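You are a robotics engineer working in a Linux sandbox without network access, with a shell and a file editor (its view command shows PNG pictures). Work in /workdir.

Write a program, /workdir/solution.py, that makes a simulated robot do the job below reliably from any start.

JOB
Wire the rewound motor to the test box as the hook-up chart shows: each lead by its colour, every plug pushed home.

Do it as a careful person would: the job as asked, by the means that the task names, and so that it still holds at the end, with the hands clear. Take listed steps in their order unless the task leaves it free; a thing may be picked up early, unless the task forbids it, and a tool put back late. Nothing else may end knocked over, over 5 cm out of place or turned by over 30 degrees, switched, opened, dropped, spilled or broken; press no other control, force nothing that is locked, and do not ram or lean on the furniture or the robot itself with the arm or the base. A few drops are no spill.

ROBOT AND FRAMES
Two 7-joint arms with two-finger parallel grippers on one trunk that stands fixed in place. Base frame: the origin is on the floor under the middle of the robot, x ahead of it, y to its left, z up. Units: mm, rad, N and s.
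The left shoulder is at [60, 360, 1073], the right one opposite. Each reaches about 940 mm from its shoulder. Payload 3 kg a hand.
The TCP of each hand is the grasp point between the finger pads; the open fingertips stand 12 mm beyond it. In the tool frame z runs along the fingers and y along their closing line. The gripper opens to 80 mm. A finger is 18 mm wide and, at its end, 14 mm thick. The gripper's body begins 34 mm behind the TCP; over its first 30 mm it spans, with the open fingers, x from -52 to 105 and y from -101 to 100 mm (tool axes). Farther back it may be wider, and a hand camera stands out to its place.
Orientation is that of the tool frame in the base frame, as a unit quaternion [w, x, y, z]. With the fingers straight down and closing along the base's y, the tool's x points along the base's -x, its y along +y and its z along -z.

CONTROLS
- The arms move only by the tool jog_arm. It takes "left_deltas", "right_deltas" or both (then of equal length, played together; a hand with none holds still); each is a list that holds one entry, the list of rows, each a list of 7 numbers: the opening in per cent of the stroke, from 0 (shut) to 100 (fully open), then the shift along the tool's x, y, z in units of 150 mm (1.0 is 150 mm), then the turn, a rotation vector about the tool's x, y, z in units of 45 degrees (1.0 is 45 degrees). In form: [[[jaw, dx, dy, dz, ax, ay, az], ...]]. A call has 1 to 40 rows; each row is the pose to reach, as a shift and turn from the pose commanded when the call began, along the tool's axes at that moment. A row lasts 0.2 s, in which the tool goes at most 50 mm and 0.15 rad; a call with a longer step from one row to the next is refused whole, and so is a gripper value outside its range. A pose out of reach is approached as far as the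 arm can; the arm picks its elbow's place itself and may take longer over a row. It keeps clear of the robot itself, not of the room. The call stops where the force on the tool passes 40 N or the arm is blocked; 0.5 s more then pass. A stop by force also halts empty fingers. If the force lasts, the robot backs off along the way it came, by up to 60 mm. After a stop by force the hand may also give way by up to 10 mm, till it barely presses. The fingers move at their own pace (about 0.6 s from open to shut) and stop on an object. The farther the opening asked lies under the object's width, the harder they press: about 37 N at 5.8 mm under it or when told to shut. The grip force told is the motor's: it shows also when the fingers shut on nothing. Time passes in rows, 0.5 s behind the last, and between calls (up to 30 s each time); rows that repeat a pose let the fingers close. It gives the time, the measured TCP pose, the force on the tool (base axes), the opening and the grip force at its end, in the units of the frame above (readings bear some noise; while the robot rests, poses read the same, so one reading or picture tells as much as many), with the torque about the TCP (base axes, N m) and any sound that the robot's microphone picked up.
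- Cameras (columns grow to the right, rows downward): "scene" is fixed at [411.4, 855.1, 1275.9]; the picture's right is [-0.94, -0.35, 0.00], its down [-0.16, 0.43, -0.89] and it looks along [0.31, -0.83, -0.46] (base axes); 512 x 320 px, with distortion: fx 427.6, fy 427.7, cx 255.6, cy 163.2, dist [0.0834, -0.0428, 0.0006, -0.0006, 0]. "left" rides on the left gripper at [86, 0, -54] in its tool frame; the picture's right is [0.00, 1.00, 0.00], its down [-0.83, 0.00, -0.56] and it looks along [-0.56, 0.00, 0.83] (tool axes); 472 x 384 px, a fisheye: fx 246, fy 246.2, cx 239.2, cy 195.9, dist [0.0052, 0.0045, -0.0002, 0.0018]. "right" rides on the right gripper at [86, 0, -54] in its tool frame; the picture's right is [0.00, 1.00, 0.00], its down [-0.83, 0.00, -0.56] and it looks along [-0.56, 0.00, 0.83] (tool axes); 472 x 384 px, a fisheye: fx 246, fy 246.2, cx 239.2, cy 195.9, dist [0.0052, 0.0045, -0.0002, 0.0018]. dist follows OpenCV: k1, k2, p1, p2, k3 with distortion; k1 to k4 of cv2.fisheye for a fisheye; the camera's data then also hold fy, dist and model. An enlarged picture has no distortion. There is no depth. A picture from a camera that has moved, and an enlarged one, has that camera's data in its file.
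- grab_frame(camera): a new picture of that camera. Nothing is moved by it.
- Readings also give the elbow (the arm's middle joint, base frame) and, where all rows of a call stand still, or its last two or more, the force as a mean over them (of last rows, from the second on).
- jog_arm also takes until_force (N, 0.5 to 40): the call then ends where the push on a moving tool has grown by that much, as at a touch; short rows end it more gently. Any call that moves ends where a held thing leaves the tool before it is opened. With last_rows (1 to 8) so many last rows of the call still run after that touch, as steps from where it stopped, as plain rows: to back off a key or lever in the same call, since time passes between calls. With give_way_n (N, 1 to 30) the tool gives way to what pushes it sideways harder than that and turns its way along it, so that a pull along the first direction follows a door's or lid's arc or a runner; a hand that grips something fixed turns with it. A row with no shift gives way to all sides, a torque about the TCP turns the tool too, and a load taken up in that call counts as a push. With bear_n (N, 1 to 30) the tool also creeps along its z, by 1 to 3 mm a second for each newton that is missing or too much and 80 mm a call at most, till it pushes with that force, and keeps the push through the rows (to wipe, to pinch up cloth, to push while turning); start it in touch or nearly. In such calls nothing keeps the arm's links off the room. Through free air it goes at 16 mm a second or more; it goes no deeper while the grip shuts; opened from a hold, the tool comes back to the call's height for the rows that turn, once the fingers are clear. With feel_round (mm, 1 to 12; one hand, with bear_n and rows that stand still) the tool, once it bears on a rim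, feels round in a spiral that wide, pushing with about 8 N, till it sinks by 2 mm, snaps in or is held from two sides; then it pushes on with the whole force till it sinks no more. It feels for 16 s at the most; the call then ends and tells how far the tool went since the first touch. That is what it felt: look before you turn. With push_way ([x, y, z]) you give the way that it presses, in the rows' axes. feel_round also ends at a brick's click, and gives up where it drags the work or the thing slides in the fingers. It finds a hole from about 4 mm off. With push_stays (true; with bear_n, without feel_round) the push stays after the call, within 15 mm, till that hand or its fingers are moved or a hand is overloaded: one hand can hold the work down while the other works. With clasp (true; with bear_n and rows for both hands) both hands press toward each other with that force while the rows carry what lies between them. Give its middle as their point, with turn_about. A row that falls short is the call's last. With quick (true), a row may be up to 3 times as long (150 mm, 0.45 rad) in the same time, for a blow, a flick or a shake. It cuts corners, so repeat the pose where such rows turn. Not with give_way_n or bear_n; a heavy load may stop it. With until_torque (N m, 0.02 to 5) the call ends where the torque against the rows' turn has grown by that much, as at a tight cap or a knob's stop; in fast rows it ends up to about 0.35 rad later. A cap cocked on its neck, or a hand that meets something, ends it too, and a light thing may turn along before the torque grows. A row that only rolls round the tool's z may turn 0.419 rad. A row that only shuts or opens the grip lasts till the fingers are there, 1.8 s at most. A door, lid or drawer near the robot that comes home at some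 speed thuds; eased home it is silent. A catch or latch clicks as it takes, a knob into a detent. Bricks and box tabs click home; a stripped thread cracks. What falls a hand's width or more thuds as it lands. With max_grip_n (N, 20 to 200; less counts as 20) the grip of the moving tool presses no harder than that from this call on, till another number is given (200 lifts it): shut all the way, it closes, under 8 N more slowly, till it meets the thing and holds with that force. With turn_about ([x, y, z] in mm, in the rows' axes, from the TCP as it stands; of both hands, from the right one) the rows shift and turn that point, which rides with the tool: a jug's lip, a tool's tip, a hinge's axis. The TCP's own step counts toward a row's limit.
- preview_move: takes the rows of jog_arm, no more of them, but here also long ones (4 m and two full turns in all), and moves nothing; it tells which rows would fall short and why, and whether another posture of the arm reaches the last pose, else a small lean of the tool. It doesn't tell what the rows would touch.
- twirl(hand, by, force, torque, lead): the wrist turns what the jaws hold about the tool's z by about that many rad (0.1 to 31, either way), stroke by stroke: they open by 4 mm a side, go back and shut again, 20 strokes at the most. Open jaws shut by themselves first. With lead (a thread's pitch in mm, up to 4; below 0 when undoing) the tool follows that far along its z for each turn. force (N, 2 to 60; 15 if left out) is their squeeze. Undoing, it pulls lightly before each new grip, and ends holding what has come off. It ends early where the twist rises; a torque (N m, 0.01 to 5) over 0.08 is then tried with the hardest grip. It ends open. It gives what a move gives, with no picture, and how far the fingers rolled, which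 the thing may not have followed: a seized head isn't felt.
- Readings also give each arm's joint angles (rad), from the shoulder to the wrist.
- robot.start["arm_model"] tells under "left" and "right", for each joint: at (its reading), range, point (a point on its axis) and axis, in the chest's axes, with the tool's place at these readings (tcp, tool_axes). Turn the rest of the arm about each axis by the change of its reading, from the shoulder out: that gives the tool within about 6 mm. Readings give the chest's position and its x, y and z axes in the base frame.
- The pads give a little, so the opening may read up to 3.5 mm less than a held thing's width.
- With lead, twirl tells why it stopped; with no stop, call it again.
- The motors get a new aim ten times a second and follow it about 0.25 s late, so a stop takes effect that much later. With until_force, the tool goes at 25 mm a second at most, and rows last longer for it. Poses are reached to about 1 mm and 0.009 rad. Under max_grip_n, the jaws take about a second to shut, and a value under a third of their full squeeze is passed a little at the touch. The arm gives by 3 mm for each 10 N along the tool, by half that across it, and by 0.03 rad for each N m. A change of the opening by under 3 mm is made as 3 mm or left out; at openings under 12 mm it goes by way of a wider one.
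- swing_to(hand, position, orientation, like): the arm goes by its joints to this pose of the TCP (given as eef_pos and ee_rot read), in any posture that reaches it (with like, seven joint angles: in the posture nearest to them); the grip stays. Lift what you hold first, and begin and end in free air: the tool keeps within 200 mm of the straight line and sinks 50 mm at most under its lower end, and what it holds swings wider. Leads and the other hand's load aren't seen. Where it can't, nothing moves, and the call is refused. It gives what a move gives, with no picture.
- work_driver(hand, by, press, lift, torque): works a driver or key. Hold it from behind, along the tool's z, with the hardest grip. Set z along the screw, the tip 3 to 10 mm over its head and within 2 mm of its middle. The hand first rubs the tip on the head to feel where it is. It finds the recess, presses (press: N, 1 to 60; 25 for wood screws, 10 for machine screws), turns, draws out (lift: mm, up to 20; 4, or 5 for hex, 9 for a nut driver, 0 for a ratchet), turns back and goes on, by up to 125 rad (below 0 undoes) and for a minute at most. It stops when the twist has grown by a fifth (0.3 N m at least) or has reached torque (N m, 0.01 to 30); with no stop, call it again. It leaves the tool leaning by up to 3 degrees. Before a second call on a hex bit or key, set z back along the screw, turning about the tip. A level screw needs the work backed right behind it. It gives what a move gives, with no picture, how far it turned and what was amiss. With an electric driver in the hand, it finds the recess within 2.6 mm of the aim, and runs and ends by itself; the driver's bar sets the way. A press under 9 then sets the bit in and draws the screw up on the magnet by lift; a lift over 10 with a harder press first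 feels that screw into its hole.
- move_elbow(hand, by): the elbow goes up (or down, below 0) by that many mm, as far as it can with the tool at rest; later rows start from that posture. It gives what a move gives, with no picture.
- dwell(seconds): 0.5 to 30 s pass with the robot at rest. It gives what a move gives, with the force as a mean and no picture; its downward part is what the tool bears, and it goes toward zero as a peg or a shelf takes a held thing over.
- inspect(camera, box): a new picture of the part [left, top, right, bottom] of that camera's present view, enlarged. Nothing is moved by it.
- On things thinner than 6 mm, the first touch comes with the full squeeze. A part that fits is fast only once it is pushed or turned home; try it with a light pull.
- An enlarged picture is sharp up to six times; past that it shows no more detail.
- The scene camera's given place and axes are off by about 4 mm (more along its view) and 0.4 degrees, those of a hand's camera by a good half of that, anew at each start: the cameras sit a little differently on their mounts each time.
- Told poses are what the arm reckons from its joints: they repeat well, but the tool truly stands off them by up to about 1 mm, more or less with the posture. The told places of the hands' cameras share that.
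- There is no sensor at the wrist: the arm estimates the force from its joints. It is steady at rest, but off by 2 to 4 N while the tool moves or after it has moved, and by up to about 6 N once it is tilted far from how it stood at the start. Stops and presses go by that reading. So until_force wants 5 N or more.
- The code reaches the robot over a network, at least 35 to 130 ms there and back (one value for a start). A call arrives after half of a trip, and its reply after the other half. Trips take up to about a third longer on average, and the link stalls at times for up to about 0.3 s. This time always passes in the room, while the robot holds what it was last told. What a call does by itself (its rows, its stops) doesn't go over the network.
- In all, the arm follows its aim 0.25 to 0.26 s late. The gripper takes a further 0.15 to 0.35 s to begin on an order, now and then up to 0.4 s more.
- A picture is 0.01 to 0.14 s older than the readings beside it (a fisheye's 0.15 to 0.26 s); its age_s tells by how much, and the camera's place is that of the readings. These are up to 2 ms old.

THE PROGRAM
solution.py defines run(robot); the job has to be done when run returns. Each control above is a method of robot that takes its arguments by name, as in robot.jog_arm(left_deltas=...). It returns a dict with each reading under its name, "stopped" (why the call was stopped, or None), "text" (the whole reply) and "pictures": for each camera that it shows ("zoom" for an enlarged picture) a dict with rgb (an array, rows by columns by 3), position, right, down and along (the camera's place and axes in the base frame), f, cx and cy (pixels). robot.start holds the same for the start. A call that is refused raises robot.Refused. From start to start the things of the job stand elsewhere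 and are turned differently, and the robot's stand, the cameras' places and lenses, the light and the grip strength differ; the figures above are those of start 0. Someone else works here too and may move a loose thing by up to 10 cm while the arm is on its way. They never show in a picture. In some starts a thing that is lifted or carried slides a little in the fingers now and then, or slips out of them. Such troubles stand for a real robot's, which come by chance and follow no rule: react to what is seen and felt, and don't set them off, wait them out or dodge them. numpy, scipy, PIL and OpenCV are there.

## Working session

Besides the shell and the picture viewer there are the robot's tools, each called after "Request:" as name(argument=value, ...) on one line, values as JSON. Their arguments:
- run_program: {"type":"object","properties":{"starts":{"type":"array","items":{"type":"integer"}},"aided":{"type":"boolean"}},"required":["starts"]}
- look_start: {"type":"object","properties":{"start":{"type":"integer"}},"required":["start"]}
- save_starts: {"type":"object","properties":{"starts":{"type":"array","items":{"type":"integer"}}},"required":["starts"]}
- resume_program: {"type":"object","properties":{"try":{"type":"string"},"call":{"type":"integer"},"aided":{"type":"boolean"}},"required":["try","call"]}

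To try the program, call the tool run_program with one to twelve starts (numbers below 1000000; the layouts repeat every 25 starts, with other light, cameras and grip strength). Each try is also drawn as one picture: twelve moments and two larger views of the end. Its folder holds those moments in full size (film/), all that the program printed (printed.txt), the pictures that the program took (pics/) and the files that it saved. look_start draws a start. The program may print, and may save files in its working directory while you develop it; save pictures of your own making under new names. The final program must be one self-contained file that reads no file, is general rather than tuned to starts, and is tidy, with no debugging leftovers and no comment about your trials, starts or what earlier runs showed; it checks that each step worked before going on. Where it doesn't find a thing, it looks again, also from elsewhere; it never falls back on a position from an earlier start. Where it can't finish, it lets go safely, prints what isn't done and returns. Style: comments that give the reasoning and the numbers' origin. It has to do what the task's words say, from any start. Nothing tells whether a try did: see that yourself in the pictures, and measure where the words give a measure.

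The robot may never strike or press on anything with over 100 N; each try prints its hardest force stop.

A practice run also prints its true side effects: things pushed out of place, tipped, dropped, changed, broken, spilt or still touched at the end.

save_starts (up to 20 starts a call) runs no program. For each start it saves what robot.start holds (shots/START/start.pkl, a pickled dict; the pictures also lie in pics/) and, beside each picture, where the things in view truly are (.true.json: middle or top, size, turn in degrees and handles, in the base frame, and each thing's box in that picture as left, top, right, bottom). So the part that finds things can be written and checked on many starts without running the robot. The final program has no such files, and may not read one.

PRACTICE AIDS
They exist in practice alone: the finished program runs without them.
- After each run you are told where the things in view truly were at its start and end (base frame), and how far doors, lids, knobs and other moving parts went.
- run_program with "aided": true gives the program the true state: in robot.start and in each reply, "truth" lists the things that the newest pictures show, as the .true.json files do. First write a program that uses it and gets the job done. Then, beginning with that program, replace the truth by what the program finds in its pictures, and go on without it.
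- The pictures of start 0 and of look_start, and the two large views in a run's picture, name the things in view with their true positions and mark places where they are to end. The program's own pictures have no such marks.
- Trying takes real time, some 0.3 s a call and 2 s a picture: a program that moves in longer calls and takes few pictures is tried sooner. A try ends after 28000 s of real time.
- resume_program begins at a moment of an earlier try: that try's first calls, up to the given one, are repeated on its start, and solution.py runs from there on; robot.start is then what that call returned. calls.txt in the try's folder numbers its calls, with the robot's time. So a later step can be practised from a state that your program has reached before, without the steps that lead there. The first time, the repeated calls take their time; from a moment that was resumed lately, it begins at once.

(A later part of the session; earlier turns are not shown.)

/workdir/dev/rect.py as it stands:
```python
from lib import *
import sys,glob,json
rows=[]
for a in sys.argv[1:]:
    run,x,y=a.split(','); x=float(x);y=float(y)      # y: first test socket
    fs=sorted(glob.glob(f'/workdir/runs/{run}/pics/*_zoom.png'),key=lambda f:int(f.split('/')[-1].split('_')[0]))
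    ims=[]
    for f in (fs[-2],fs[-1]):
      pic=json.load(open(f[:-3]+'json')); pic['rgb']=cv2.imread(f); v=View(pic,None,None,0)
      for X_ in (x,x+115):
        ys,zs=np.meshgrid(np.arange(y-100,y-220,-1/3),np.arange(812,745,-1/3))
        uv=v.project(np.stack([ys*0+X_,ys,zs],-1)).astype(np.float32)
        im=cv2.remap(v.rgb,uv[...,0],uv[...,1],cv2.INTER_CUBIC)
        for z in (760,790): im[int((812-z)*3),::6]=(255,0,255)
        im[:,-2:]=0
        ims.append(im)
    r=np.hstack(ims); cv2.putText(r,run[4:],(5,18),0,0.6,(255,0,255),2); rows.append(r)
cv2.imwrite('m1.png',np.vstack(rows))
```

Request:
run_program(starts=[700,701,702,703,704,705,706,707,708,709,710,711])

```text
start 700: the program ran to its end; ended at 1571 s after 879 calls; force stops 0; side effects: none; picture: runs/087_start700/film.png
truly, at the start (base frame, mm): red test lead middle [614.0, 246.0, 722.0]; red plug middle [560.0, 155.0, 726.0], turned -13.0 degrees; red plug middle [602.0, 141.0, 726.0], turned 148.0 degrees; blue test lead middle [604.0, -403.0, 723.0]; blue plug middle [575.0, -302.0, 726.0], turned 173.0 degrees; blue plug middle [619.0, -299.0, 726.0], turned 116.0 degrees; yellow test lead middle [691.0, 325.0, 722.0]; yellow plug middle [654.0, 226.0, 726.0], turned -4.0 degrees; yellow plug middle [698.0, 219.0, 726.0], turned 164.0 degrees; black test lead middle [679.0, -415.0, 723.0]; black plug middle [665.0, -311.0, 726.0], turned 165.0 degrees; black plug middle [709.0, -314.0, 726.0], turned 5.0 degrees; green test lead middle [799.0, 270.0, 722.0]; green plug middle [794.0, 165.0, 726.0], turned 15.0 degrees; green plug middle [838.0, 172.0, 726.0], turned -176.0 degrees; white test lead middle [757.0, -357.0, 723.0]
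truly, at the end (base frame, mm): red test lead middle [737.0, 67.0, 823.0]; red plug middle [762.0, 10.0, 772.0], turned 169.0 degrees; red plug middle [647.0, 50.0, 772.0], turned -68.0 degrees; blue test lead middle [725.0, -59.0, 828.0]; blue plug middle [762.0, -150.0, 772.0], turned 18.0 degrees; blue plug middle [647.0, 10.0, 772.0], turned -81.0 degrees; yellow test lead middle [752.0, -24.0, 807.0]; yellow plug middle [647.0, -30.0, 772.0], turned -107.0 degrees; yellow plug middle [762.0, -70.0, 772.0], turned 175.0 degrees; black test lead middle [742.0, -84.0, 817.0]; black plug middle [762.0, -30.0, 772.0], turned 18.0 degrees; black plug middle [647.0, -70.0, 772.0], turned 176.0 degrees; green test lead middle [725.0, -37.0, 831.0]; green plug middle [762.0, 50.0, 772.0], turned 170.0 degrees; green plug middle [647.0, -110.0, 772.0], turned -89.0 degrees; white test lead middle [739.0, -168.0, 817.0]
The chart asks for red from test socket 1 to motor socket 2; yellow from test socket 3 to motor socket 4; green from test socket 5 to motor socket 1; blue from test socket 2 to motor socket 6; black from test socket 4 to motor socket 3; white from test socket 6 to motor socket 5 (counted from the left).
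With the yellow lead, the plug did not go into its socket.
With the yellow lead, the plug did not go into its socket.
All twelve plugs have snapped home.

start 701: the program ran to its end; ended at 2720 s after 1438 calls; force stops 0; side effects: none; picture: runs/087_start701/film.png
truly, at the start (base frame, mm): red test lead middle [592.0, 137.0, 722.0]; red plug middle [612.0, 34.0, 726.0], turned -164.0 degrees; red plug middle [653.0, 51.0, 726.0], turned -170.0 degrees; blue test lead middle [665.0, -480.0, 723.0]; blue plug middle [631.0, -381.0, 726.0], turned 176.0 degrees; blue plug middle [675.0, -376.0, 726.0], turned 118.0 degrees; yellow test lead middle [758.0, 171.0, 722.0]; yellow plug middle [713.0, 76.0, 726.0], turned -9.0 degrees; yellow plug middle [756.0, 66.0, 726.0], turned 159.0 degrees; black test lead middle [749.0, -466.0, 723.0]; black plug middle [737.0, -361.0, 726.0], turned 164.0 degrees; black plug middle [780.0, -366.0, 726.0], turned 4.0 degrees; green test lead middle [869.0, 185.0, 722.0]; green plug middle [813.0, 96.0, 726.0], turned -14.0 degrees; green plug middle [854.0, 81.0, 726.0], turned 154.0 degrees; white test lead middle [814.0, -511.0, 723.0]
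truly, at the end (base frame, mm): red test lead middle [785.0, -32.0, 806.0]; red plug middle [812.0, -90.0, 772.0], turned 152.0 degrees; red plug middle [697.0, -50.0, 772.0], turned -45.0 degrees; blue test lead middle [757.0, -190.0, 792.0]; blue plug middle [812.0, -250.0, 772.0], turned 12.0 degrees; blue plug middle [697.0, -90.0, 772.0], turned -136.0 degrees; yellow test lead middle [787.0, -109.0, 819.0]; yellow plug middle [812.0, -170.0, 772.0], turned -171.0 degrees; yellow plug middle [697.0, -129.0, 772.0], turned 9.0 degrees; black test lead middle [761.0, -107.0, 789.0]; black plug middle [812.0, -130.0, 772.0], turned -23.0 degrees; black plug middle [697.0, -170.0, 772.0], turned 8.0 degrees; green test lead middle [773.0, -133.0, 829.0]; green plug middle [812.0, -50.0, 772.0], turned 152.0 degrees; green plug middle [697.0, -210.0, 772.0], turned -84.0 degrees; white test lead middle [763.0, -239.0, 858.0]
The chart asks for red from test socket 1 to motor socket 2; yellow from test socket 3 to motor socket 4; green from test socket 5 to motor socket 1; blue from test socket 2 to motor socket 6; black from test socket 4 to motor socket 3; white from test socket 6 to motor socket 5 (counted from the left).
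With the yellow lead, the right hand did not get there.
With the yellow lead, the fingers did not close on the yellow lead alone.
With the yellow lead, something lies under the fingers beside the yellow plug.
With the yellow lead, something lies under the fingers beside the yellow plug.
With the yellow lead, something lies under the fingers beside the yellow plug.
With the yellow lead, something lies under the fingers beside the yellow plug.
With the yellow lead, the black one hangs in the way and goes first.
With the black lead, the yellow one hangs in the way and goes first.
With the yellow lead, the fingers did not close on the yellow lead alone.
With the yellow lead, the fingers did not close on the yellow lead alone.
With the yellow lead, the fingers did not close on the yellow lead alone.
With the yellow lead, something lies under the fingers beside the yellow plug.
With the yellow lead, something lies under the fingers beside the yellow plug.
With the yellow lead, something lies under the fingers beside the yellow plug.
With the blue lead, something lies under the fingers beside the blue plug.
With the blue lead, something lies under the fingers beside the blue plug.
With the red lead, something lies under the fingers beside the red plug.
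All twelve plugs have snapped home.

start 702: the program ran to its end; ended at 1436 s after 804 calls; force stops 0; side effects: none; picture: runs/087_start702/film.png
truly, at the start (base frame, mm): red test lead middle [636.0, 353.0, 723.0]; red plug middle [562.0, 285.0, 726.0], turned -30.0 degrees; red plug middle [599.0, 247.0, 726.0], turned -31.0 degrees; blue test lead middle [582.0, -267.0, 723.0]; blue plug middle [547.0, -167.0, 726.0], turned 177.0 degrees; blue plug middle [591.0, -162.0, 726.0], turned 119.0 degrees; yellow test lead middle [663.0, 367.0, 723.0]; yellow plug middle [651.0, 261.0, 726.0], turned -145.0 degrees; yellow plug middle [695.0, 268.0, 726.0], turned 123.0 degrees; black test lead middle [673.0, -356.0, 723.0]; black plug middle [671.0, -251.0, 726.0], turned 159.0 degrees; black plug middle [714.0, -259.0, 726.0], turned -2.0 degrees; green test lead middle [895.0, 218.0, 722.0]; green plug middle [857.0, 120.0, 726.0], turned -3.0 degrees; green plug middle [900.0, 113.0, 726.0], turned 165.0 degrees; white test lead middle [774.0, -342.0, 723.0]
truly, at the end (base frame, mm): red test lead middle [736.0, 104.0, 789.0]; red plug middle [762.0, 60.0, 772.0], turned 153.0 degrees; red plug middle [647.0, 100.0, 772.0], turned -42.0 degrees; blue test lead middle [720.0, -20.0, 839.0]; blue plug middle [762.0, -100.0, 772.0], turned 10.0 degrees; blue plug middle [647.0, 60.0, 772.0], turned -80.0 degrees; yellow test lead middle [716.0, 26.0, 798.0]; yellow plug middle [762.0, -20.0, 772.0], turned 153.0 degrees; yellow plug middle [647.0, 20.0, 772.0], turned -171.0 degrees; black test lead middle [721.0, -13.0, 835.0]; black plug middle [762.0, 20.0, 772.0], turned 10.0 degrees; black plug middle [647.0, -20.0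, 772.0], turned -172.0 degrees; green test lead middle [721.0, 10.0, 834.0]; green plug middle [647.0, -60.0, 772.0], turned 100.0 degrees; green plug middle [762.0, 100.0, 772.0], turned 7.0 degrees; white test lead middle [737.0, -104.0, 787.0]
The chart asks for red from test socket 1 to motor socket 2; yellow from test socket 3 to motor socket 4; green from test socket 5 to motor socket 1; blue from test socket 2 to motor socket 6; black from test socket 4 to motor socket 3; white from test socket 6 to motor socket 5 (counted from the left).
With the green lead, the fingers did not close on the green lead alone.
With the green lead, the fingers did not close on the green lead alone.
With the green lead, the fingers did not close on the green lead alone.
All twelve plugs have snapped home.

start 703: the program ran to its end; ended at 1292 s after 721 calls; force stops 0; side effects: none; picture: runs/087_start703/film.png
truly, at the start (base frame, mm): red test lead middle [635.0, 335.0, 722.0]; red plug middle [575.0, 248.0, 726.0], turned -17.0 degrees; red plug middle [616.0, 231.0, 726.0], turned 145.0 degrees; blue test lead middle [616.0, -315.0, 723.0]; blue plug middle [591.0, -212.0, 726.0], turned 171.0 degrees; blue plug middle [635.0, -211.0, 726.0], turned 114.0 degrees; yellow test lead middle [729.0, 335.0, 724.0]; yellow plug middle [682.0, 239.0, 726.0], turned 164.0 degrees; yellow plug middle [725.0, 232.0, 726.0], turned 164.0 degrees; black test lead middle [715.0, -303.0, 723.0]; black plug middle [679.0, -204.0, 726.0], turned 178.0 degrees; black plug middle [722.0, -197.0, 726.0], turned 17.0 degrees; green test lead middle [795.0, 345.0, 724.0]; green plug middle [770.0, 247.0, 726.0], turned -2.0 degrees; green plug middle [809.0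, 238.0, 726.0], turned -4.0 degrees; white test lead middle [831.0, -344.0, 723.0]
truly, at the end (base frame, mm): red test lead middle [737.0, 106.0, 788.0]; red plug middle [762.0, 60.0, 772.0], turned 167.0 degrees; red plug middle [647.0, 100.0, 772.0], turned -53.0 degrees; blue test lead middle [704.0, -43.0, 809.0]; blue plug middle [762.0, -100.0, 772.0], turned 22.0 degrees; blue plug middle [647.0, 60.0, 772.0], turned -136.0 degrees; yellow test lead middle [742.0, 35.0, 813.0]; yellow plug middle [762.0, -20.0, 772.0], turned 154.0 degrees; yellow plug middle [647.0, 20.0, 772.0], turned 1.0 degrees; black test lead middle [741.0, -35.0, 810.0]; black plug middle [762.0, 20.0, 772.0], turned 26.0 degrees; black plug middle [647.0, -20.0, 772.0], turned 152.0 degrees; green test lead middle [721.0, 21.0, 828.0]; green plug middle [762.0, 100.0, 772.0], turned 155.0 degrees; green plug middle [647.0, -60.0, 772.0], turned -101.0 degrees; white test lead middle [739.0, -104.0, 788.0]
The chart asks for red from test socket 1 to motor socket 2; yellow from test socket 3 to motor socket 4; green from test socket 5 to motor socket 1; blue from test socket 2 to motor socket 6; black from test socket 4 to motor socket 3; white from test socket 6 to motor socket 5 (counted from the left).
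All twelve plugs have snapped home.

start 704: the program ran to its end; ended at 1816 s after 983 calls; force stops 0; side effects: none; picture: runs/087_start704/film.png
truly, at the start (base frame, mm): red test lead middle [677.0, 349.0, 724.0]; red plug middle [608.0, 272.0, 726.0], turned 154.0 degrees; red plug middle [646.0, 247.0, 726.0], turned 147.0 degrees; blue test lead middle [595.0, -289.0, 722.0]; blue plug middle [611.0, -185.0, 726.0], turned -21.0 degrees; blue plug middle [652.0, -201.0, 726.0], turned 103.0 degrees; yellow test lead middle [703.0, 346.0, 724.0]; yellow plug middle [719.0, 244.0, 726.0], turned 17.0 degrees; yellow plug middle [759.0, 255.0, 726.0], turned 23.0 degrees; black test lead middle [740.0, -337.0, 723.0]; black plug middle [703.0, -238.0, 726.0], turned 179.0 degrees; black plug middle [746.0, -232.0, 726.0], turned 17.0 degrees; green test lead middle [822.0, 326.0, 722.0]; green plug middle [812.0, 221.0, 726.0], turned 12.0 degrees; green plug middle [855.0, 226.0, 726.0], turned -180.0 degrees; white test lead middle [812.0, -381.0, 723.0]
truly, at the end (base frame, mm): red test lead middle [795.0, 116.0, 810.0]; red plug middle [697.0, 100.0, 772.0], turned 133.0 degrees; red plug middle [812.0, 60.0, 772.0], turned 171.0 degrees; blue test lead middle [756.0, -42.0, 807.0]; blue plug middle [812.0, -100.0, 772.0], turned 12.0 degrees; blue plug middle [697.0, 60.0, 772.0], turned -117.0 degrees; yellow test lead middle [785.0, 33.0, 797.0]; yellow plug middle [812.0, -20.0, 772.0], turned 172.0 degrees; yellow plug middle [697.0, 20.0, 772.0], turned -151.0 degrees; black test lead middle [797.0, -23.0, 805.0]; black plug middle [812.0, 20.0, 772.0], turned 19.0 degrees; black plug middle [697.0, -20.0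, 772.0], turned -169.0 degrees; green test lead middle [755.0, 44.0, 809.0]; green plug middle [812.0, 100.0, 772.0], turned 170.0 degrees; green plug middle [697.0, -60.0, 772.0], turned -43.0 degrees; white test lead middle [788.0, -103.0, 788.0]
The chart asks for red from test socket 1 to motor socket 2; yellow from test socket 3 to motor socket 4; green from test socket 5 to motor socket 1; blue from test socket 2 to motor socket 6; black from test socket 4 to motor socket 3; white from test socket 6 to motor socket 5 (counted from the left).
The plug in motor socket 2 snapped in freely, but its foot was not seen to be down.
With the green lead, something lies under the fingers beside the green plug.
With the green lead, something lies under the fingers beside the green plug.
With the green lead, something lies under the fingers beside the green plug.
With the blue lead, something lies under the fingers beside the blue plug.
With the blue lead, something lies under the fingers beside the blue plug.
All twelve plugs have snapped home.

start 705: the program ran to its end; ended at 1291 s after 690 calls; force stops 0; side effects: none; picture: runs/087_start705/film.png
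truly, at the start (base frame, mm): red test lead middle [608.0, 188.0, 722.0]; red plug middle [563.0, 93.0, 726.0], turned -7.0 degrees; red plug middle [606.0, 83.0, 726.0], turned 155.0 degrees; blue test lead middle [563.0, -463.0, 723.0]; blue plug middle [576.0, -358.0, 726.0], turned 151.0 degrees; blue plug middle [617.0, -373.0, 726.0], turned 93.0 degrees; yellow test lead middle [726.0, 227.0, 722.0]; yellow plug middle [678.0, 134.0, 726.0], turned -11.0 degrees; yellow plug middle [720.0, 122.0, 726.0], turned 160.0 degrees; black test lead middle [711.0, -428.0, 723.0]; black plug middle [669.0, -331.0, 726.0], turned -179.0 degrees; black plug middle [712.0, -322.0, 726.0], turned 20.0 degrees; green test lead middle [801.0, 191.0, 722.0]; green plug middle [825.0, 88.0, 726.0], turned 36.0 degrees; green plug middle [864.0, 107.0, 726.0], turned -164.0 degrees; white test lead middle [799.0, -447.0, 723.0]
truly, at the end (base frame, mm): red test lead middle [737.0, 5.0, 787.0]; red plug middle [762.0, -40.0, 772.0], turned 166.0 degrees; red plug middle [647.0, 0.0, 772.0], turned -61.0 degrees; blue test lead middle [724.0, -111.0, 828.0]; blue plug middle [762.0, -200.0, 772.0], turned 26.0 degrees; blue plug middle [647.0, -40.0, 772.0], turned -99.0 degrees; yellow test lead middle [741.0, -63.0, 818.0]; yellow plug middle [762.0, -120.0, 772.0], turned 166.0 degrees; yellow plug middle [647.0, -80.0, 772.0], turned 26.0 degrees; black test lead middle [740.0, -136.0, 818.0]; black plug middle [762.0, -80.0, 772.0], turned 20.0 degrees; black plug middle [647.0, -120.0, 772.0], turned 169.0 degrees; green test lead middle [726.0, -93.0, 833.0]; green plug middle [762.0, 0.0, 772.0], turned 166.0 degrees; green plug middle [647.0, -160.0, 772.0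], turned -95.0 degrees; white test lead middle [737.0, -204.0, 789.0]
The chart asks for red from test socket 1 to motor socket 2; yellow from test socket 3 to motor socket 4; green from test socket 5 to motor socket 1; blue from test socket 2 to motor socket 6; black from test socket 4 to motor socket 3; white from test socket 6 to motor socket 5 (counted from the left).
All twelve plugs have snapped home.

start 706: the program ran to its end; ended at 1457 s after 784 calls; force stops 0; side effects: none; picture: runs/087_start706/film.png
truly, at the start (base frame, mm): red test lead middle [610.0, 346.0, 723.0]; red plug middle [557.0, 252.0, 726.0], turned 164.0 degrees; red plug middle [600.0, 245.0, 726.0], turned 160.0 degrees; blue test lead middle [555.0, -312.0, 723.0]; blue plug middle [584.0, -211.0, 726.0], turned 138.0 degrees; blue plug middle [623.0, -232.0, 726.0], turned 90.0 degrees; yellow test lead middle [672.0, 328.0, 724.0]; yellow plug middle [682.0, 222.0, 726.0], turned 16.0 degrees; yellow plug middle [725.0, 237.0, 726.0], turned 18.0 degrees; black test lead middle [685.0, -331.0, 724.0]; black plug middle [679.0, -217.0, 726.0], turned -2.0 degrees; black plug middle [725.0, -243.0, 726.0], turned -21.0 degrees; green test lead middle [782.0, 302.0, 722.0]; green plug middle [796.0, 198.0, 726.0], turned 26.0 degrees; green plug middle [838.0, 213.0, 726.0], turned -166.0 degrees; white test lead middle [753.0, -288.0, 723.0]
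truly, at the end (base frame, mm): red test lead middle [739.0, 103.0, 790.0]; red plug middle [762.0, 60.0, 772.0], turned 153.0 degrees; red plug middle [647.0, 100.0, 772.0], turned -46.0 degrees; blue test lead middle [728.0, -5.0, 824.0]; blue plug middle [762.0, -100.0, 772.0], turned 25.0 degrees; blue plug middle [647.0, 60.0, 772.0], turned -100.0 degrees; yellow test lead middle [735.0, 22.0, 800.0]; yellow plug middle [762.0, -20.0, 772.0], turned 171.0 degrees; yellow plug middle [647.0, 20.0, 772.0], turned -167.0 degrees; black test lead middle [748.0, -23.0, 804.0]; black plug middle [762.0, 20.0, 772.0], turned 24.0 degrees; black plug middle [647.0, -20.0, 772.0], turned -172.0 degrees; green test lead middle [726.0, 13.0, 828.0]; green plug middle [762.0, 100.0, 772.0], turned 151.0 degrees; green plug middle [647.0, -60.0, 772.0], turned -103.0 degrees; white test lead middle [739.0, -115.0, 799.0]
The chart asks for red from test socket 1 to motor socket 2; yellow from test socket 3 to motor socket 4; green from test socket 5 to motor socket 1; blue from test socket 2 to motor socket 6; black from test socket 4 to motor socket 3; white from test socket 6 to motor socket 5 (counted from the left).
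With the yellow lead, something lies under the fingers beside the yellow plug.
With the yellow lead, something lies under the fingers beside the yellow plug.
With the yellow lead, something lies under the fingers beside the yellow plug.
All twelve plugs have snapped home.

start 707: the program ran to its end; ended at 1218 s after 692 calls; force stops 0; side effects: none; picture: runs/087_start707/film.png
truly, at the start (base frame, mm): red test lead middle [536.0, 359.0, 722.0]; red plug middle [570.0, 260.0, 726.0], turned -149.0 degrees; red plug middle [608.0, 283.0, 726.0], turned -150.0 degrees; blue test lead middle [574.0, -314.0, 723.0]; blue plug middle [545.0, -213.0, 726.0], turned 173.0 degrees; blue plug middle [589.0, -210.0, 726.0], turned 116.0 degrees; yellow test lead middle [742.0, 279.0, 722.0]; yellow plug middle [676.0, 197.0, 726.0], turned -23.0 degrees; yellow plug middle [715.0, 177.0, 726.0], turned 145.0 degrees; black test lead middle [675.0, -348.0, 723.0]; black plug middle [650.0, -246.0, 726.0], turned 172.0 degrees; black plug middle [694.0, -245.0, 726.0], turned 10.0 degrees; green test lead middle [892.0, 244.0, 722.0]; green plug middle [848.0, 149.0, 726.0], turned -7.0 degrees; green plug middle [891.0, 139.0, 726.0], turned 161.0 degrees; white test lead middle [794.0, -359.0, 723.0]
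truly, at the end (base frame, mm): red test lead middle [736.0, 104.0, 788.0]; red plug middle [762.0, 60.0, 772.0], turned 150.0 degrees; red plug middle [647.0, 100.0, 772.0], turned -47.0 degrees; blue test lead middle [724.0, -17.0, 838.0]; blue plug middle [762.0, -100.0, 772.0], turned 18.0 degrees; blue plug middle [647.0, 60.0, 772.0], turned -81.0 degrees; yellow test lead middle [714.0, 9.0, 840.0]; yellow plug middle [762.0, -20.0, 772.0], turned 156.0 degrees; yellow plug middle [647.0, 20.0, 772.0], turned -6.0 degrees; black test lead middle [728.0, -7.0, 846.0]; black plug middle [762.0, 20.0, 772.0], turned 13.0 degrees; black plug middle [647.0, -20.0, 772.0], turned -171.0 degrees; green test lead middle [721.0, 16.0, 841.0]; green plug middle [762.0, 100.0, 772.0], turned 151.0 degrees; green plug middle [647.0, -60.0, 772.0], turned -97.0 degrees; white test lead middle [737.0, -103.0, 789.0]
The chart asks for red from test socket 1 to motor socket 2; yellow from test socket 3 to motor socket 4; green from test socket 5 to motor socket 1; blue from test socket 2 to motor socket 6; black from test socket 4 to motor socket 3; white from test socket 6 to motor socket 5 (counted from the left).
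All twelve plugs have snapped home.

start 708: the program ran to its end; ended at 1397 s after 767 calls; force stops 0; side effects: none; picture: runs/087_start708/film.png
truly, at the start (base frame, mm): red test lead middle [606.0, 185.0, 722.0]; red plug middle [607.0, 79.0, 726.0], turned 18.0 degrees; red plug middle [650.0, 89.0, 726.0], turned 180.0 degrees; blue test lead middle [632.0, -421.0, 723.0]; blue plug middle [634.0, -315.0, 726.0], turned 156.0 degrees; blue plug middle [677.0, -326.0, 726.0], turned 100.0 degrees; yellow test lead middle [782.0, 229.0, 724.0]; yellow plug middle [709.0, 153.0, 726.0], turned 147.0 degrees; yellow plug middle [746.0, 130.0, 726.0], turned 148.0 degrees; black test lead middle [715.0, -442.0, 723.0]; black plug middle [728.0, -338.0, 726.0], turned 151.0 degrees; black plug middle [769.0, -352.0, 726.0], turned -9.0 degrees; green test lead middle [858.0, 241.0, 724.0]; green plug middle [854.0, 137.0, 726.0], turned 10.0 degrees; green plug middle [898.0, 142.0, 726.0], turned 10.0 degrees; white test lead middle [876.0, -460.0, 723.0]
truly, at the end (base frame, mm): red test lead middle [786.0, 4.0, 788.0]; red plug middle [812.0, -40.0, 772.0], turned 156.0 degrees; red plug middle [697.0, 0.0, 772.0], turned -59.0 degrees; blue test lead middle [771.0, -116.0, 841.0]; blue plug middle [812.0, -200.0, 772.0], turned 17.0 degrees; blue plug middle [697.0, -40.0, 772.0], turned -79.0 degrees; yellow test lead middle [786.0, -78.0, 842.0]; yellow plug middle [812.0, -120.0, 772.0], turned -174.0 degrees; yellow plug middle [697.0, -80.0, 772.0], turned 27.0 degrees; black test lead middle [776.0, -127.0, 834.0]; black plug middle [812.0, -80.0, 772.0], turned 17.0 degrees; black plug middle [697.0, -120.0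, 772.0], turned -172.0 degrees; green test lead middle [767.0, -77.0, 836.0]; green plug middle [812.0, 0.0, 772.0], turned 164.0 degrees; green plug middle [697.0, -160.0, 772.0], turned -81.0 degrees; white test lead middle [787.0, -203.0, 789.0]
The chart asks for red from test socket 1 to motor socket 2; yellow from test socket 3 to motor socket 4; green from test socket 5 to motor socket 1; blue from test socket 2 to motor socket 6; black from test socket 4 to motor socket 3; white from test socket 6 to motor socket 5 (counted from the left).
All twelve plugs have snapped home.

start 709: the program ran to its end; ended at 1502 s after 837 calls; force stops 0; side effects: none; picture: runs/087_start709/film.png
truly, at the start (base frame, mm): red test lead middle [693.0, 185.0, 722.0]; red plug middle [622.0, 106.0, 726.0], turned 2.0 degrees; red plug middle [660.0, 85.0, 726.0], turned 123.0 degrees; blue test lead middle [666.0, -407.0, 723.0]; blue plug middle [617.0, -314.0, 726.0], turned -175.0 degrees; blue plug middle [659.0, -302.0, 726.0], turned 127.0 degrees; yellow test lead middle [759.0, 246.0, 724.0]; yellow plug middle [732.0, 145.0, 726.0], turned -15.0 degrees; yellow plug middle [775.0, 141.0, 726.0], turned 1.0 degrees; black test lead middle [749.0, -403.0, 723.0]; black plug middle [735.0, -299.0, 726.0], turned 165.0 degrees; black plug middle [778.0, -302.0, 726.0], turned 5.0 degrees; green test lead middle [827.0, 213.0, 722.0]; green plug middle [828.0, 107.0, 726.0], turned 20.0 degrees; green plug middle [871.0, 118.0, 726.0], turned -178.0 degrees; white test lead middle [825.0, -411.0, 723.0]
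truly, at the end (base frame, mm): red test lead middle [787.0, 4.0, 789.0]; red plug middle [812.0, -40.0, 772.0], turned 153.0 degrees; red plug middle [697.0, 0.0, 772.0], turned -43.0 degrees; blue test lead middle [754.0, -144.0, 809.0]; blue plug middle [812.0, -200.0, 772.0], turned 10.0 degrees; blue plug middle [697.0, -40.0, 772.0], turned -136.0 degrees; yellow test lead middle [781.0, -79.0, 799.0]; yellow plug middle [697.0, -80.0, 772.0], turned -56.0 degrees; yellow plug middle [812.0, -120.0, 772.0], turned 27.0 degrees; black test lead middle [797.0, -122.0, 805.0]; black plug middle [812.0, -80.0, 772.0], turned 13.0 degrees; black plug middle [697.0, -120.0, 772.0], turned -171.0 degrees; green test lead middle [776.0, -88.0, 832.0]; green plug middle [812.0, 0.0, 772.0], turned 161.0 degrees; green plug middle [697.0, -160.0, 772.0], turned -99.0 degrees; white test lead middle [787.0, -217.0, 825.0]
The chart asks for red from test socket 1 to motor socket 2; yellow from test socket 3 to motor socket 4; green from test socket 5 to motor socket 1; blue from test socket 2 to motor socket 6; black from test socket 4 to motor socket 3; white from test socket 6 to motor socket 5 (counted from the left).
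With the yellow lead, something lies under the fingers beside the yellow plug.
With the yellow lead, something lies under the fingers beside the yellow plug.
All twelve plugs have snapped home.

start 710: the program ran to its end; ended at 1310 s after 709 calls; force stops 0; side effects: none; picture: runs/087_start710/film.png
truly, at the start (base frame, mm): red test lead middle [536.0, 134.0, 722.0]; red plug middle [572.0, 35.0, 726.0], turned -149.0 degrees; red plug middle [609.0, 58.0, 726.0], turned -149.0 degrees; blue test lead middle [599.0, -460.0, 723.0]; blue plug middle [562.0, -361.0, 726.0], turned 173.0 degrees; blue plug middle [605.0, -356.0, 726.0], turned 176.0 degrees; yellow test lead middle [744.0, 129.0, 722.0]; yellow plug middle [674.0, 51.0, 726.0], turned -24.0 degrees; yellow plug middle [712.0, 29.0, 726.0], turned 136.0 degrees; black test lead middle [650.0, -487.0, 724.0]; black plug middle [651.0, -382.0, 726.0], turned 170.0 degrees; black plug middle [694.0, -390.0, 726.0], turned 166.0 degrees; green test lead middle [816.0, 220.0, 723.0]; green plug middle [750.0, 137.0, 726.0], turned -159.0 degrees; green plug middle [790.0, 118.0, 726.0], turned 125.0 degrees; white test lead middle [750.0, -496.0, 723.0]
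truly, at the end (base frame, mm): red test lead middle [743.0, -35.0, 804.0]; red plug middle [647.0, -50.0, 772.0], turned 136.0 degrees; red plug middle [762.0, -90.0, 772.0], turned 152.0 degrees; blue test lead middle [725.0, -160.0, 830.0]; blue plug middle [762.0, -250.0, 772.0], turned 12.0 degrees; blue plug middle [647.0, -90.0, 772.0], turned -81.0 degrees; yellow test lead middle [737.0, -112.0, 824.0]; yellow plug middle [762.0, -170.0, 772.0], turned 170.0 degrees; yellow plug middle [647.0, -130.0, 772.0], turned 24.0 degrees; black test lead middle [741.0, -187.0, 819.0]; black plug middle [762.0, -130.0, 772.0], turned 10.0 degrees; black plug middle [647.0, -170.0, 772.0], turned -179.0 degrees; green test lead middle [734.0, -145.0, 841.0]; green plug middle [647.0, -210.0, 772.0], turned 132.0 degrees; green plug middle [762.0, -50.0, 772.0], turned 166.0 degrees; white test lead middle [739.0, -265.0, 802.0]
The chart asks for red from test socket 1 to motor socket 2; yellow from test socket 3 to motor socket 4; green from test socket 5 to motor socket 1; blue from test socket 2 to motor socket 6; black from test socket 4 to motor socket 3; white from test socket 6 to motor socket 5 (counted from the left).
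All twelve plugs have snapped home.

start 711: the program ran to its end; ended at 1492 s after 823 calls; force stops 0; side effects: none; picture: runs/087_start711/film.png
truly, at the start (base frame, mm): red test lead middle [658.0, 232.0, 723.0]; red plug middle [616.0, 132.0, 726.0], turned -8.0 degrees; red plug middle [658.0, 131.0, 726.0], turned 145.0 degrees; blue test lead middle [608.0, -467.0, 723.0]; blue plug middle [616.0, -362.0, 726.0], turned 152.0 degrees; blue plug middle [658.0, -375.0, 726.0], turned 96.0 degrees; yellow test lead middle [735.0, 208.0, 722.0]; yellow plug middle [709.0, 106.0, 726.0], turned 4.0 degrees; yellow plug middle [753.0, 104.0, 726.0], turned 168.0 degrees; black test lead middle [731.0, -425.0, 723.0]; black plug middle [719.0, -321.0, 726.0], turned 164.0 degrees; black plug middle [763.0, -325.0, 726.0], turned 3.0 degrees; green test lead middle [752.0, 281.0, 724.0]; green plug middle [741.0, 174.0, 726.0], turned 2.0 degrees; green plug middle [790.0, 183.0, 726.0], turned 10.0 degrees; white test lead middle [875.0, -412.0, 723.0]
truly, at the end (base frame, mm): red test lead middle [788.0, 5.0, 788.0]; red plug middle [812.0, -40.0, 772.0], turned 160.0 degrees; red plug middle [697.0, 0.0, 772.0], turned -47.0 degrees; blue test lead middle [776.0, -110.0, 836.0]; blue plug middle [812.0, -200.0, 772.0], turned 13.0 degrees; blue plug middle [697.0, -40.0, 772.0], turned -81.0 degrees; yellow test lead middle [758.0, -89.0, 778.0]; yellow plug middle [812.0, -120.0, 772.0], turned -169.0 degrees; yellow plug middle [697.0, -80.0, 772.0], turned -141.0 degrees; black test lead middle [771.0, -125.0, 840.0]; black plug middle [812.0, -80.0, 772.0], turned 16.0 degrees; black plug middle [697.0, -120.0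, 772.0], turned 173.0 degrees; green test lead middle [774.0, -77.0, 830.0]; green plug middle [812.0, 0.0, 772.0], turned 150.0 degrees; green plug middle [697.0, -160.0, 772.0], turned -67.0 degrees; white test lead middle [787.0, -202.0, 788.0]
The chart asks for red from test socket 1 to motor socket 2; yellow from test socket 3 to motor socket 4; green from test socket 5 to motor socket 1; blue from test socket 2 to motor socket 6; black from test socket 4 to motor socket 3; white from test socket 6 to motor socket 5 (counted from the left).
With the yellow lead, the fingers did not close on the yellow lead alone.
All twelve plugs have snapped home.
```

```bash
cd /workdir/dev; cmp ../solution.py solution_v15_final.py && cmp ../solution.py ../runs/087_start711/solution.py && echo same; python3 rect.py 087_start700,647,50 087_start701,697,-50 087_start702,647,100 087_start703,647,100 087_start704,697,100 087_start705,647,0; cp m1.png m2.png; python3 rect.py 087_start706,647,100 087_start707,647,100 087_start708,697,0 087_start709,697,0 087_start710,647,-50 087_start711,697,0
```

```text
same
```

View /workdir/dev/m2.png

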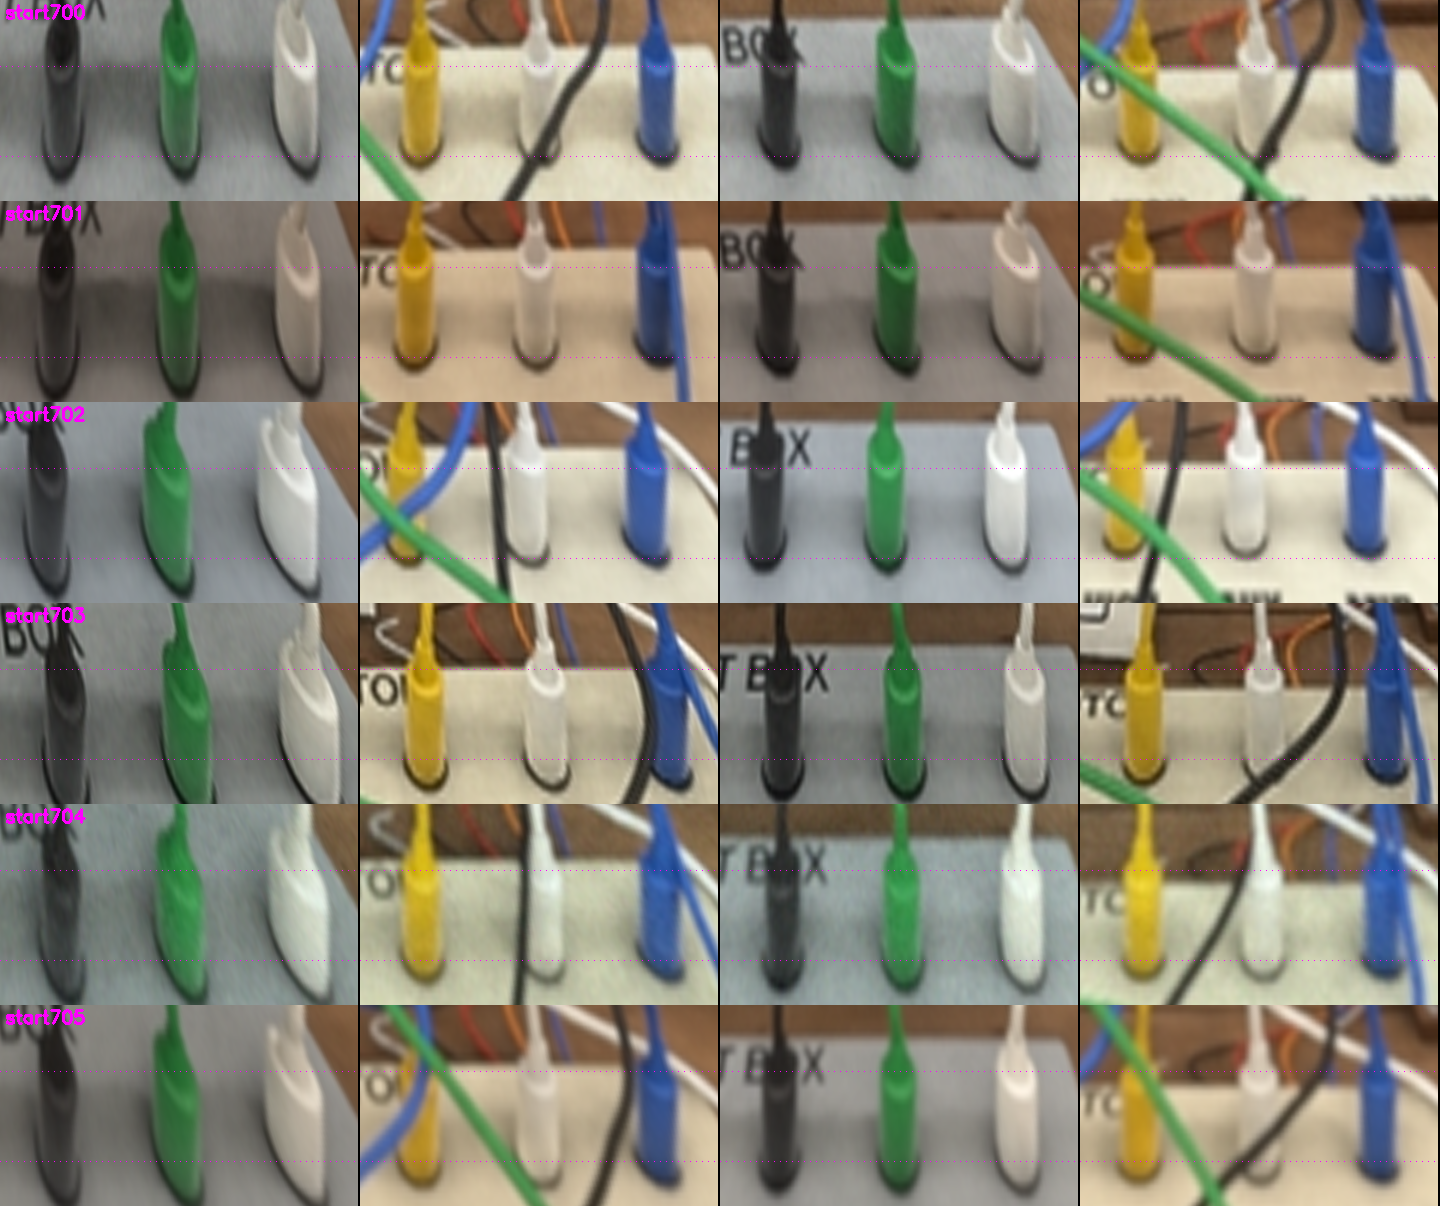

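View /workdir/dev/m1.png

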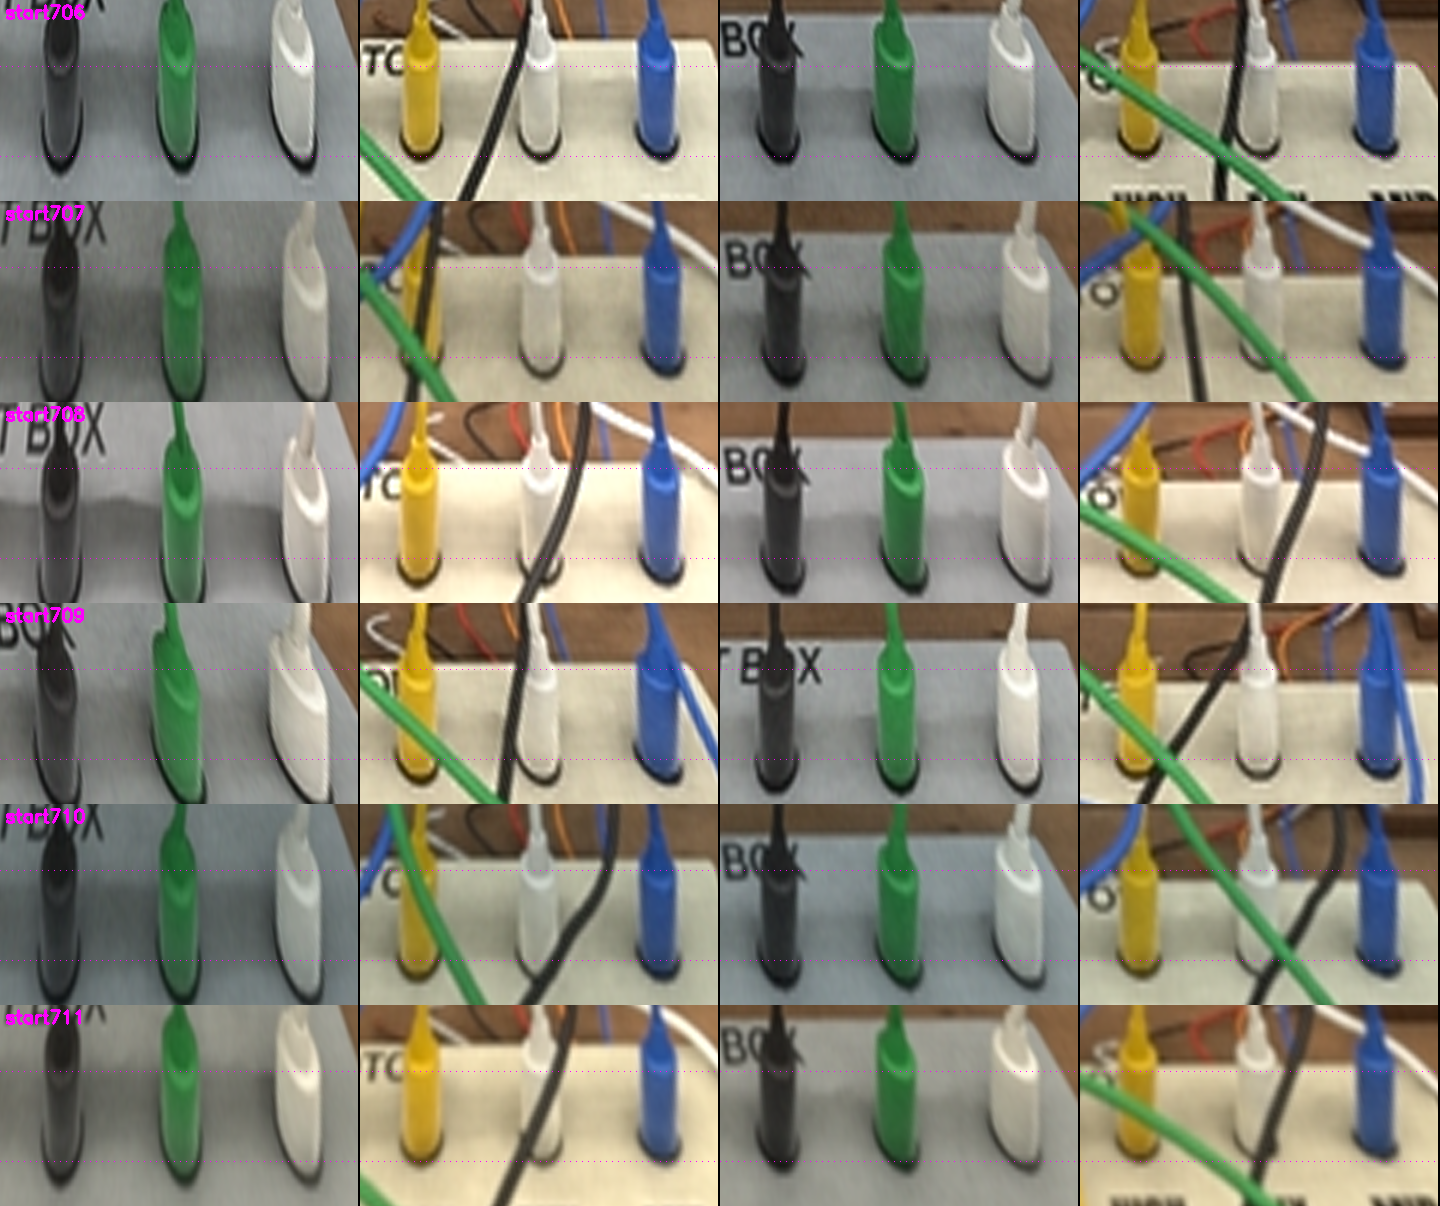

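```bash
cd /workdir && cmp solution.py dev/solution_v15_final.py && echo same_as_v15 && python3 -m py_compile solution.py && echo compiles && wc -l solution.py && grep -nE "open\(|pickle|truth|imwrite|np\.load|np\.save" solution.py | head; ls -d */ | head -20; ls -dt */087* 2>/dev/null | head -15
```

```text
same_as_v15
compiles
1856 solution.py
__pycache__/
dev/
pics/
runs/
shots/
start0/
runs/087_start701
runs/087_start704
runs/087_start700
runs/087_start711
runs/087_start709
runs/087_start708
runs/087_start702
runs/087_start706
runs/087_start703
runs/087_start710
runs/087_start705
runs/087_start707
```

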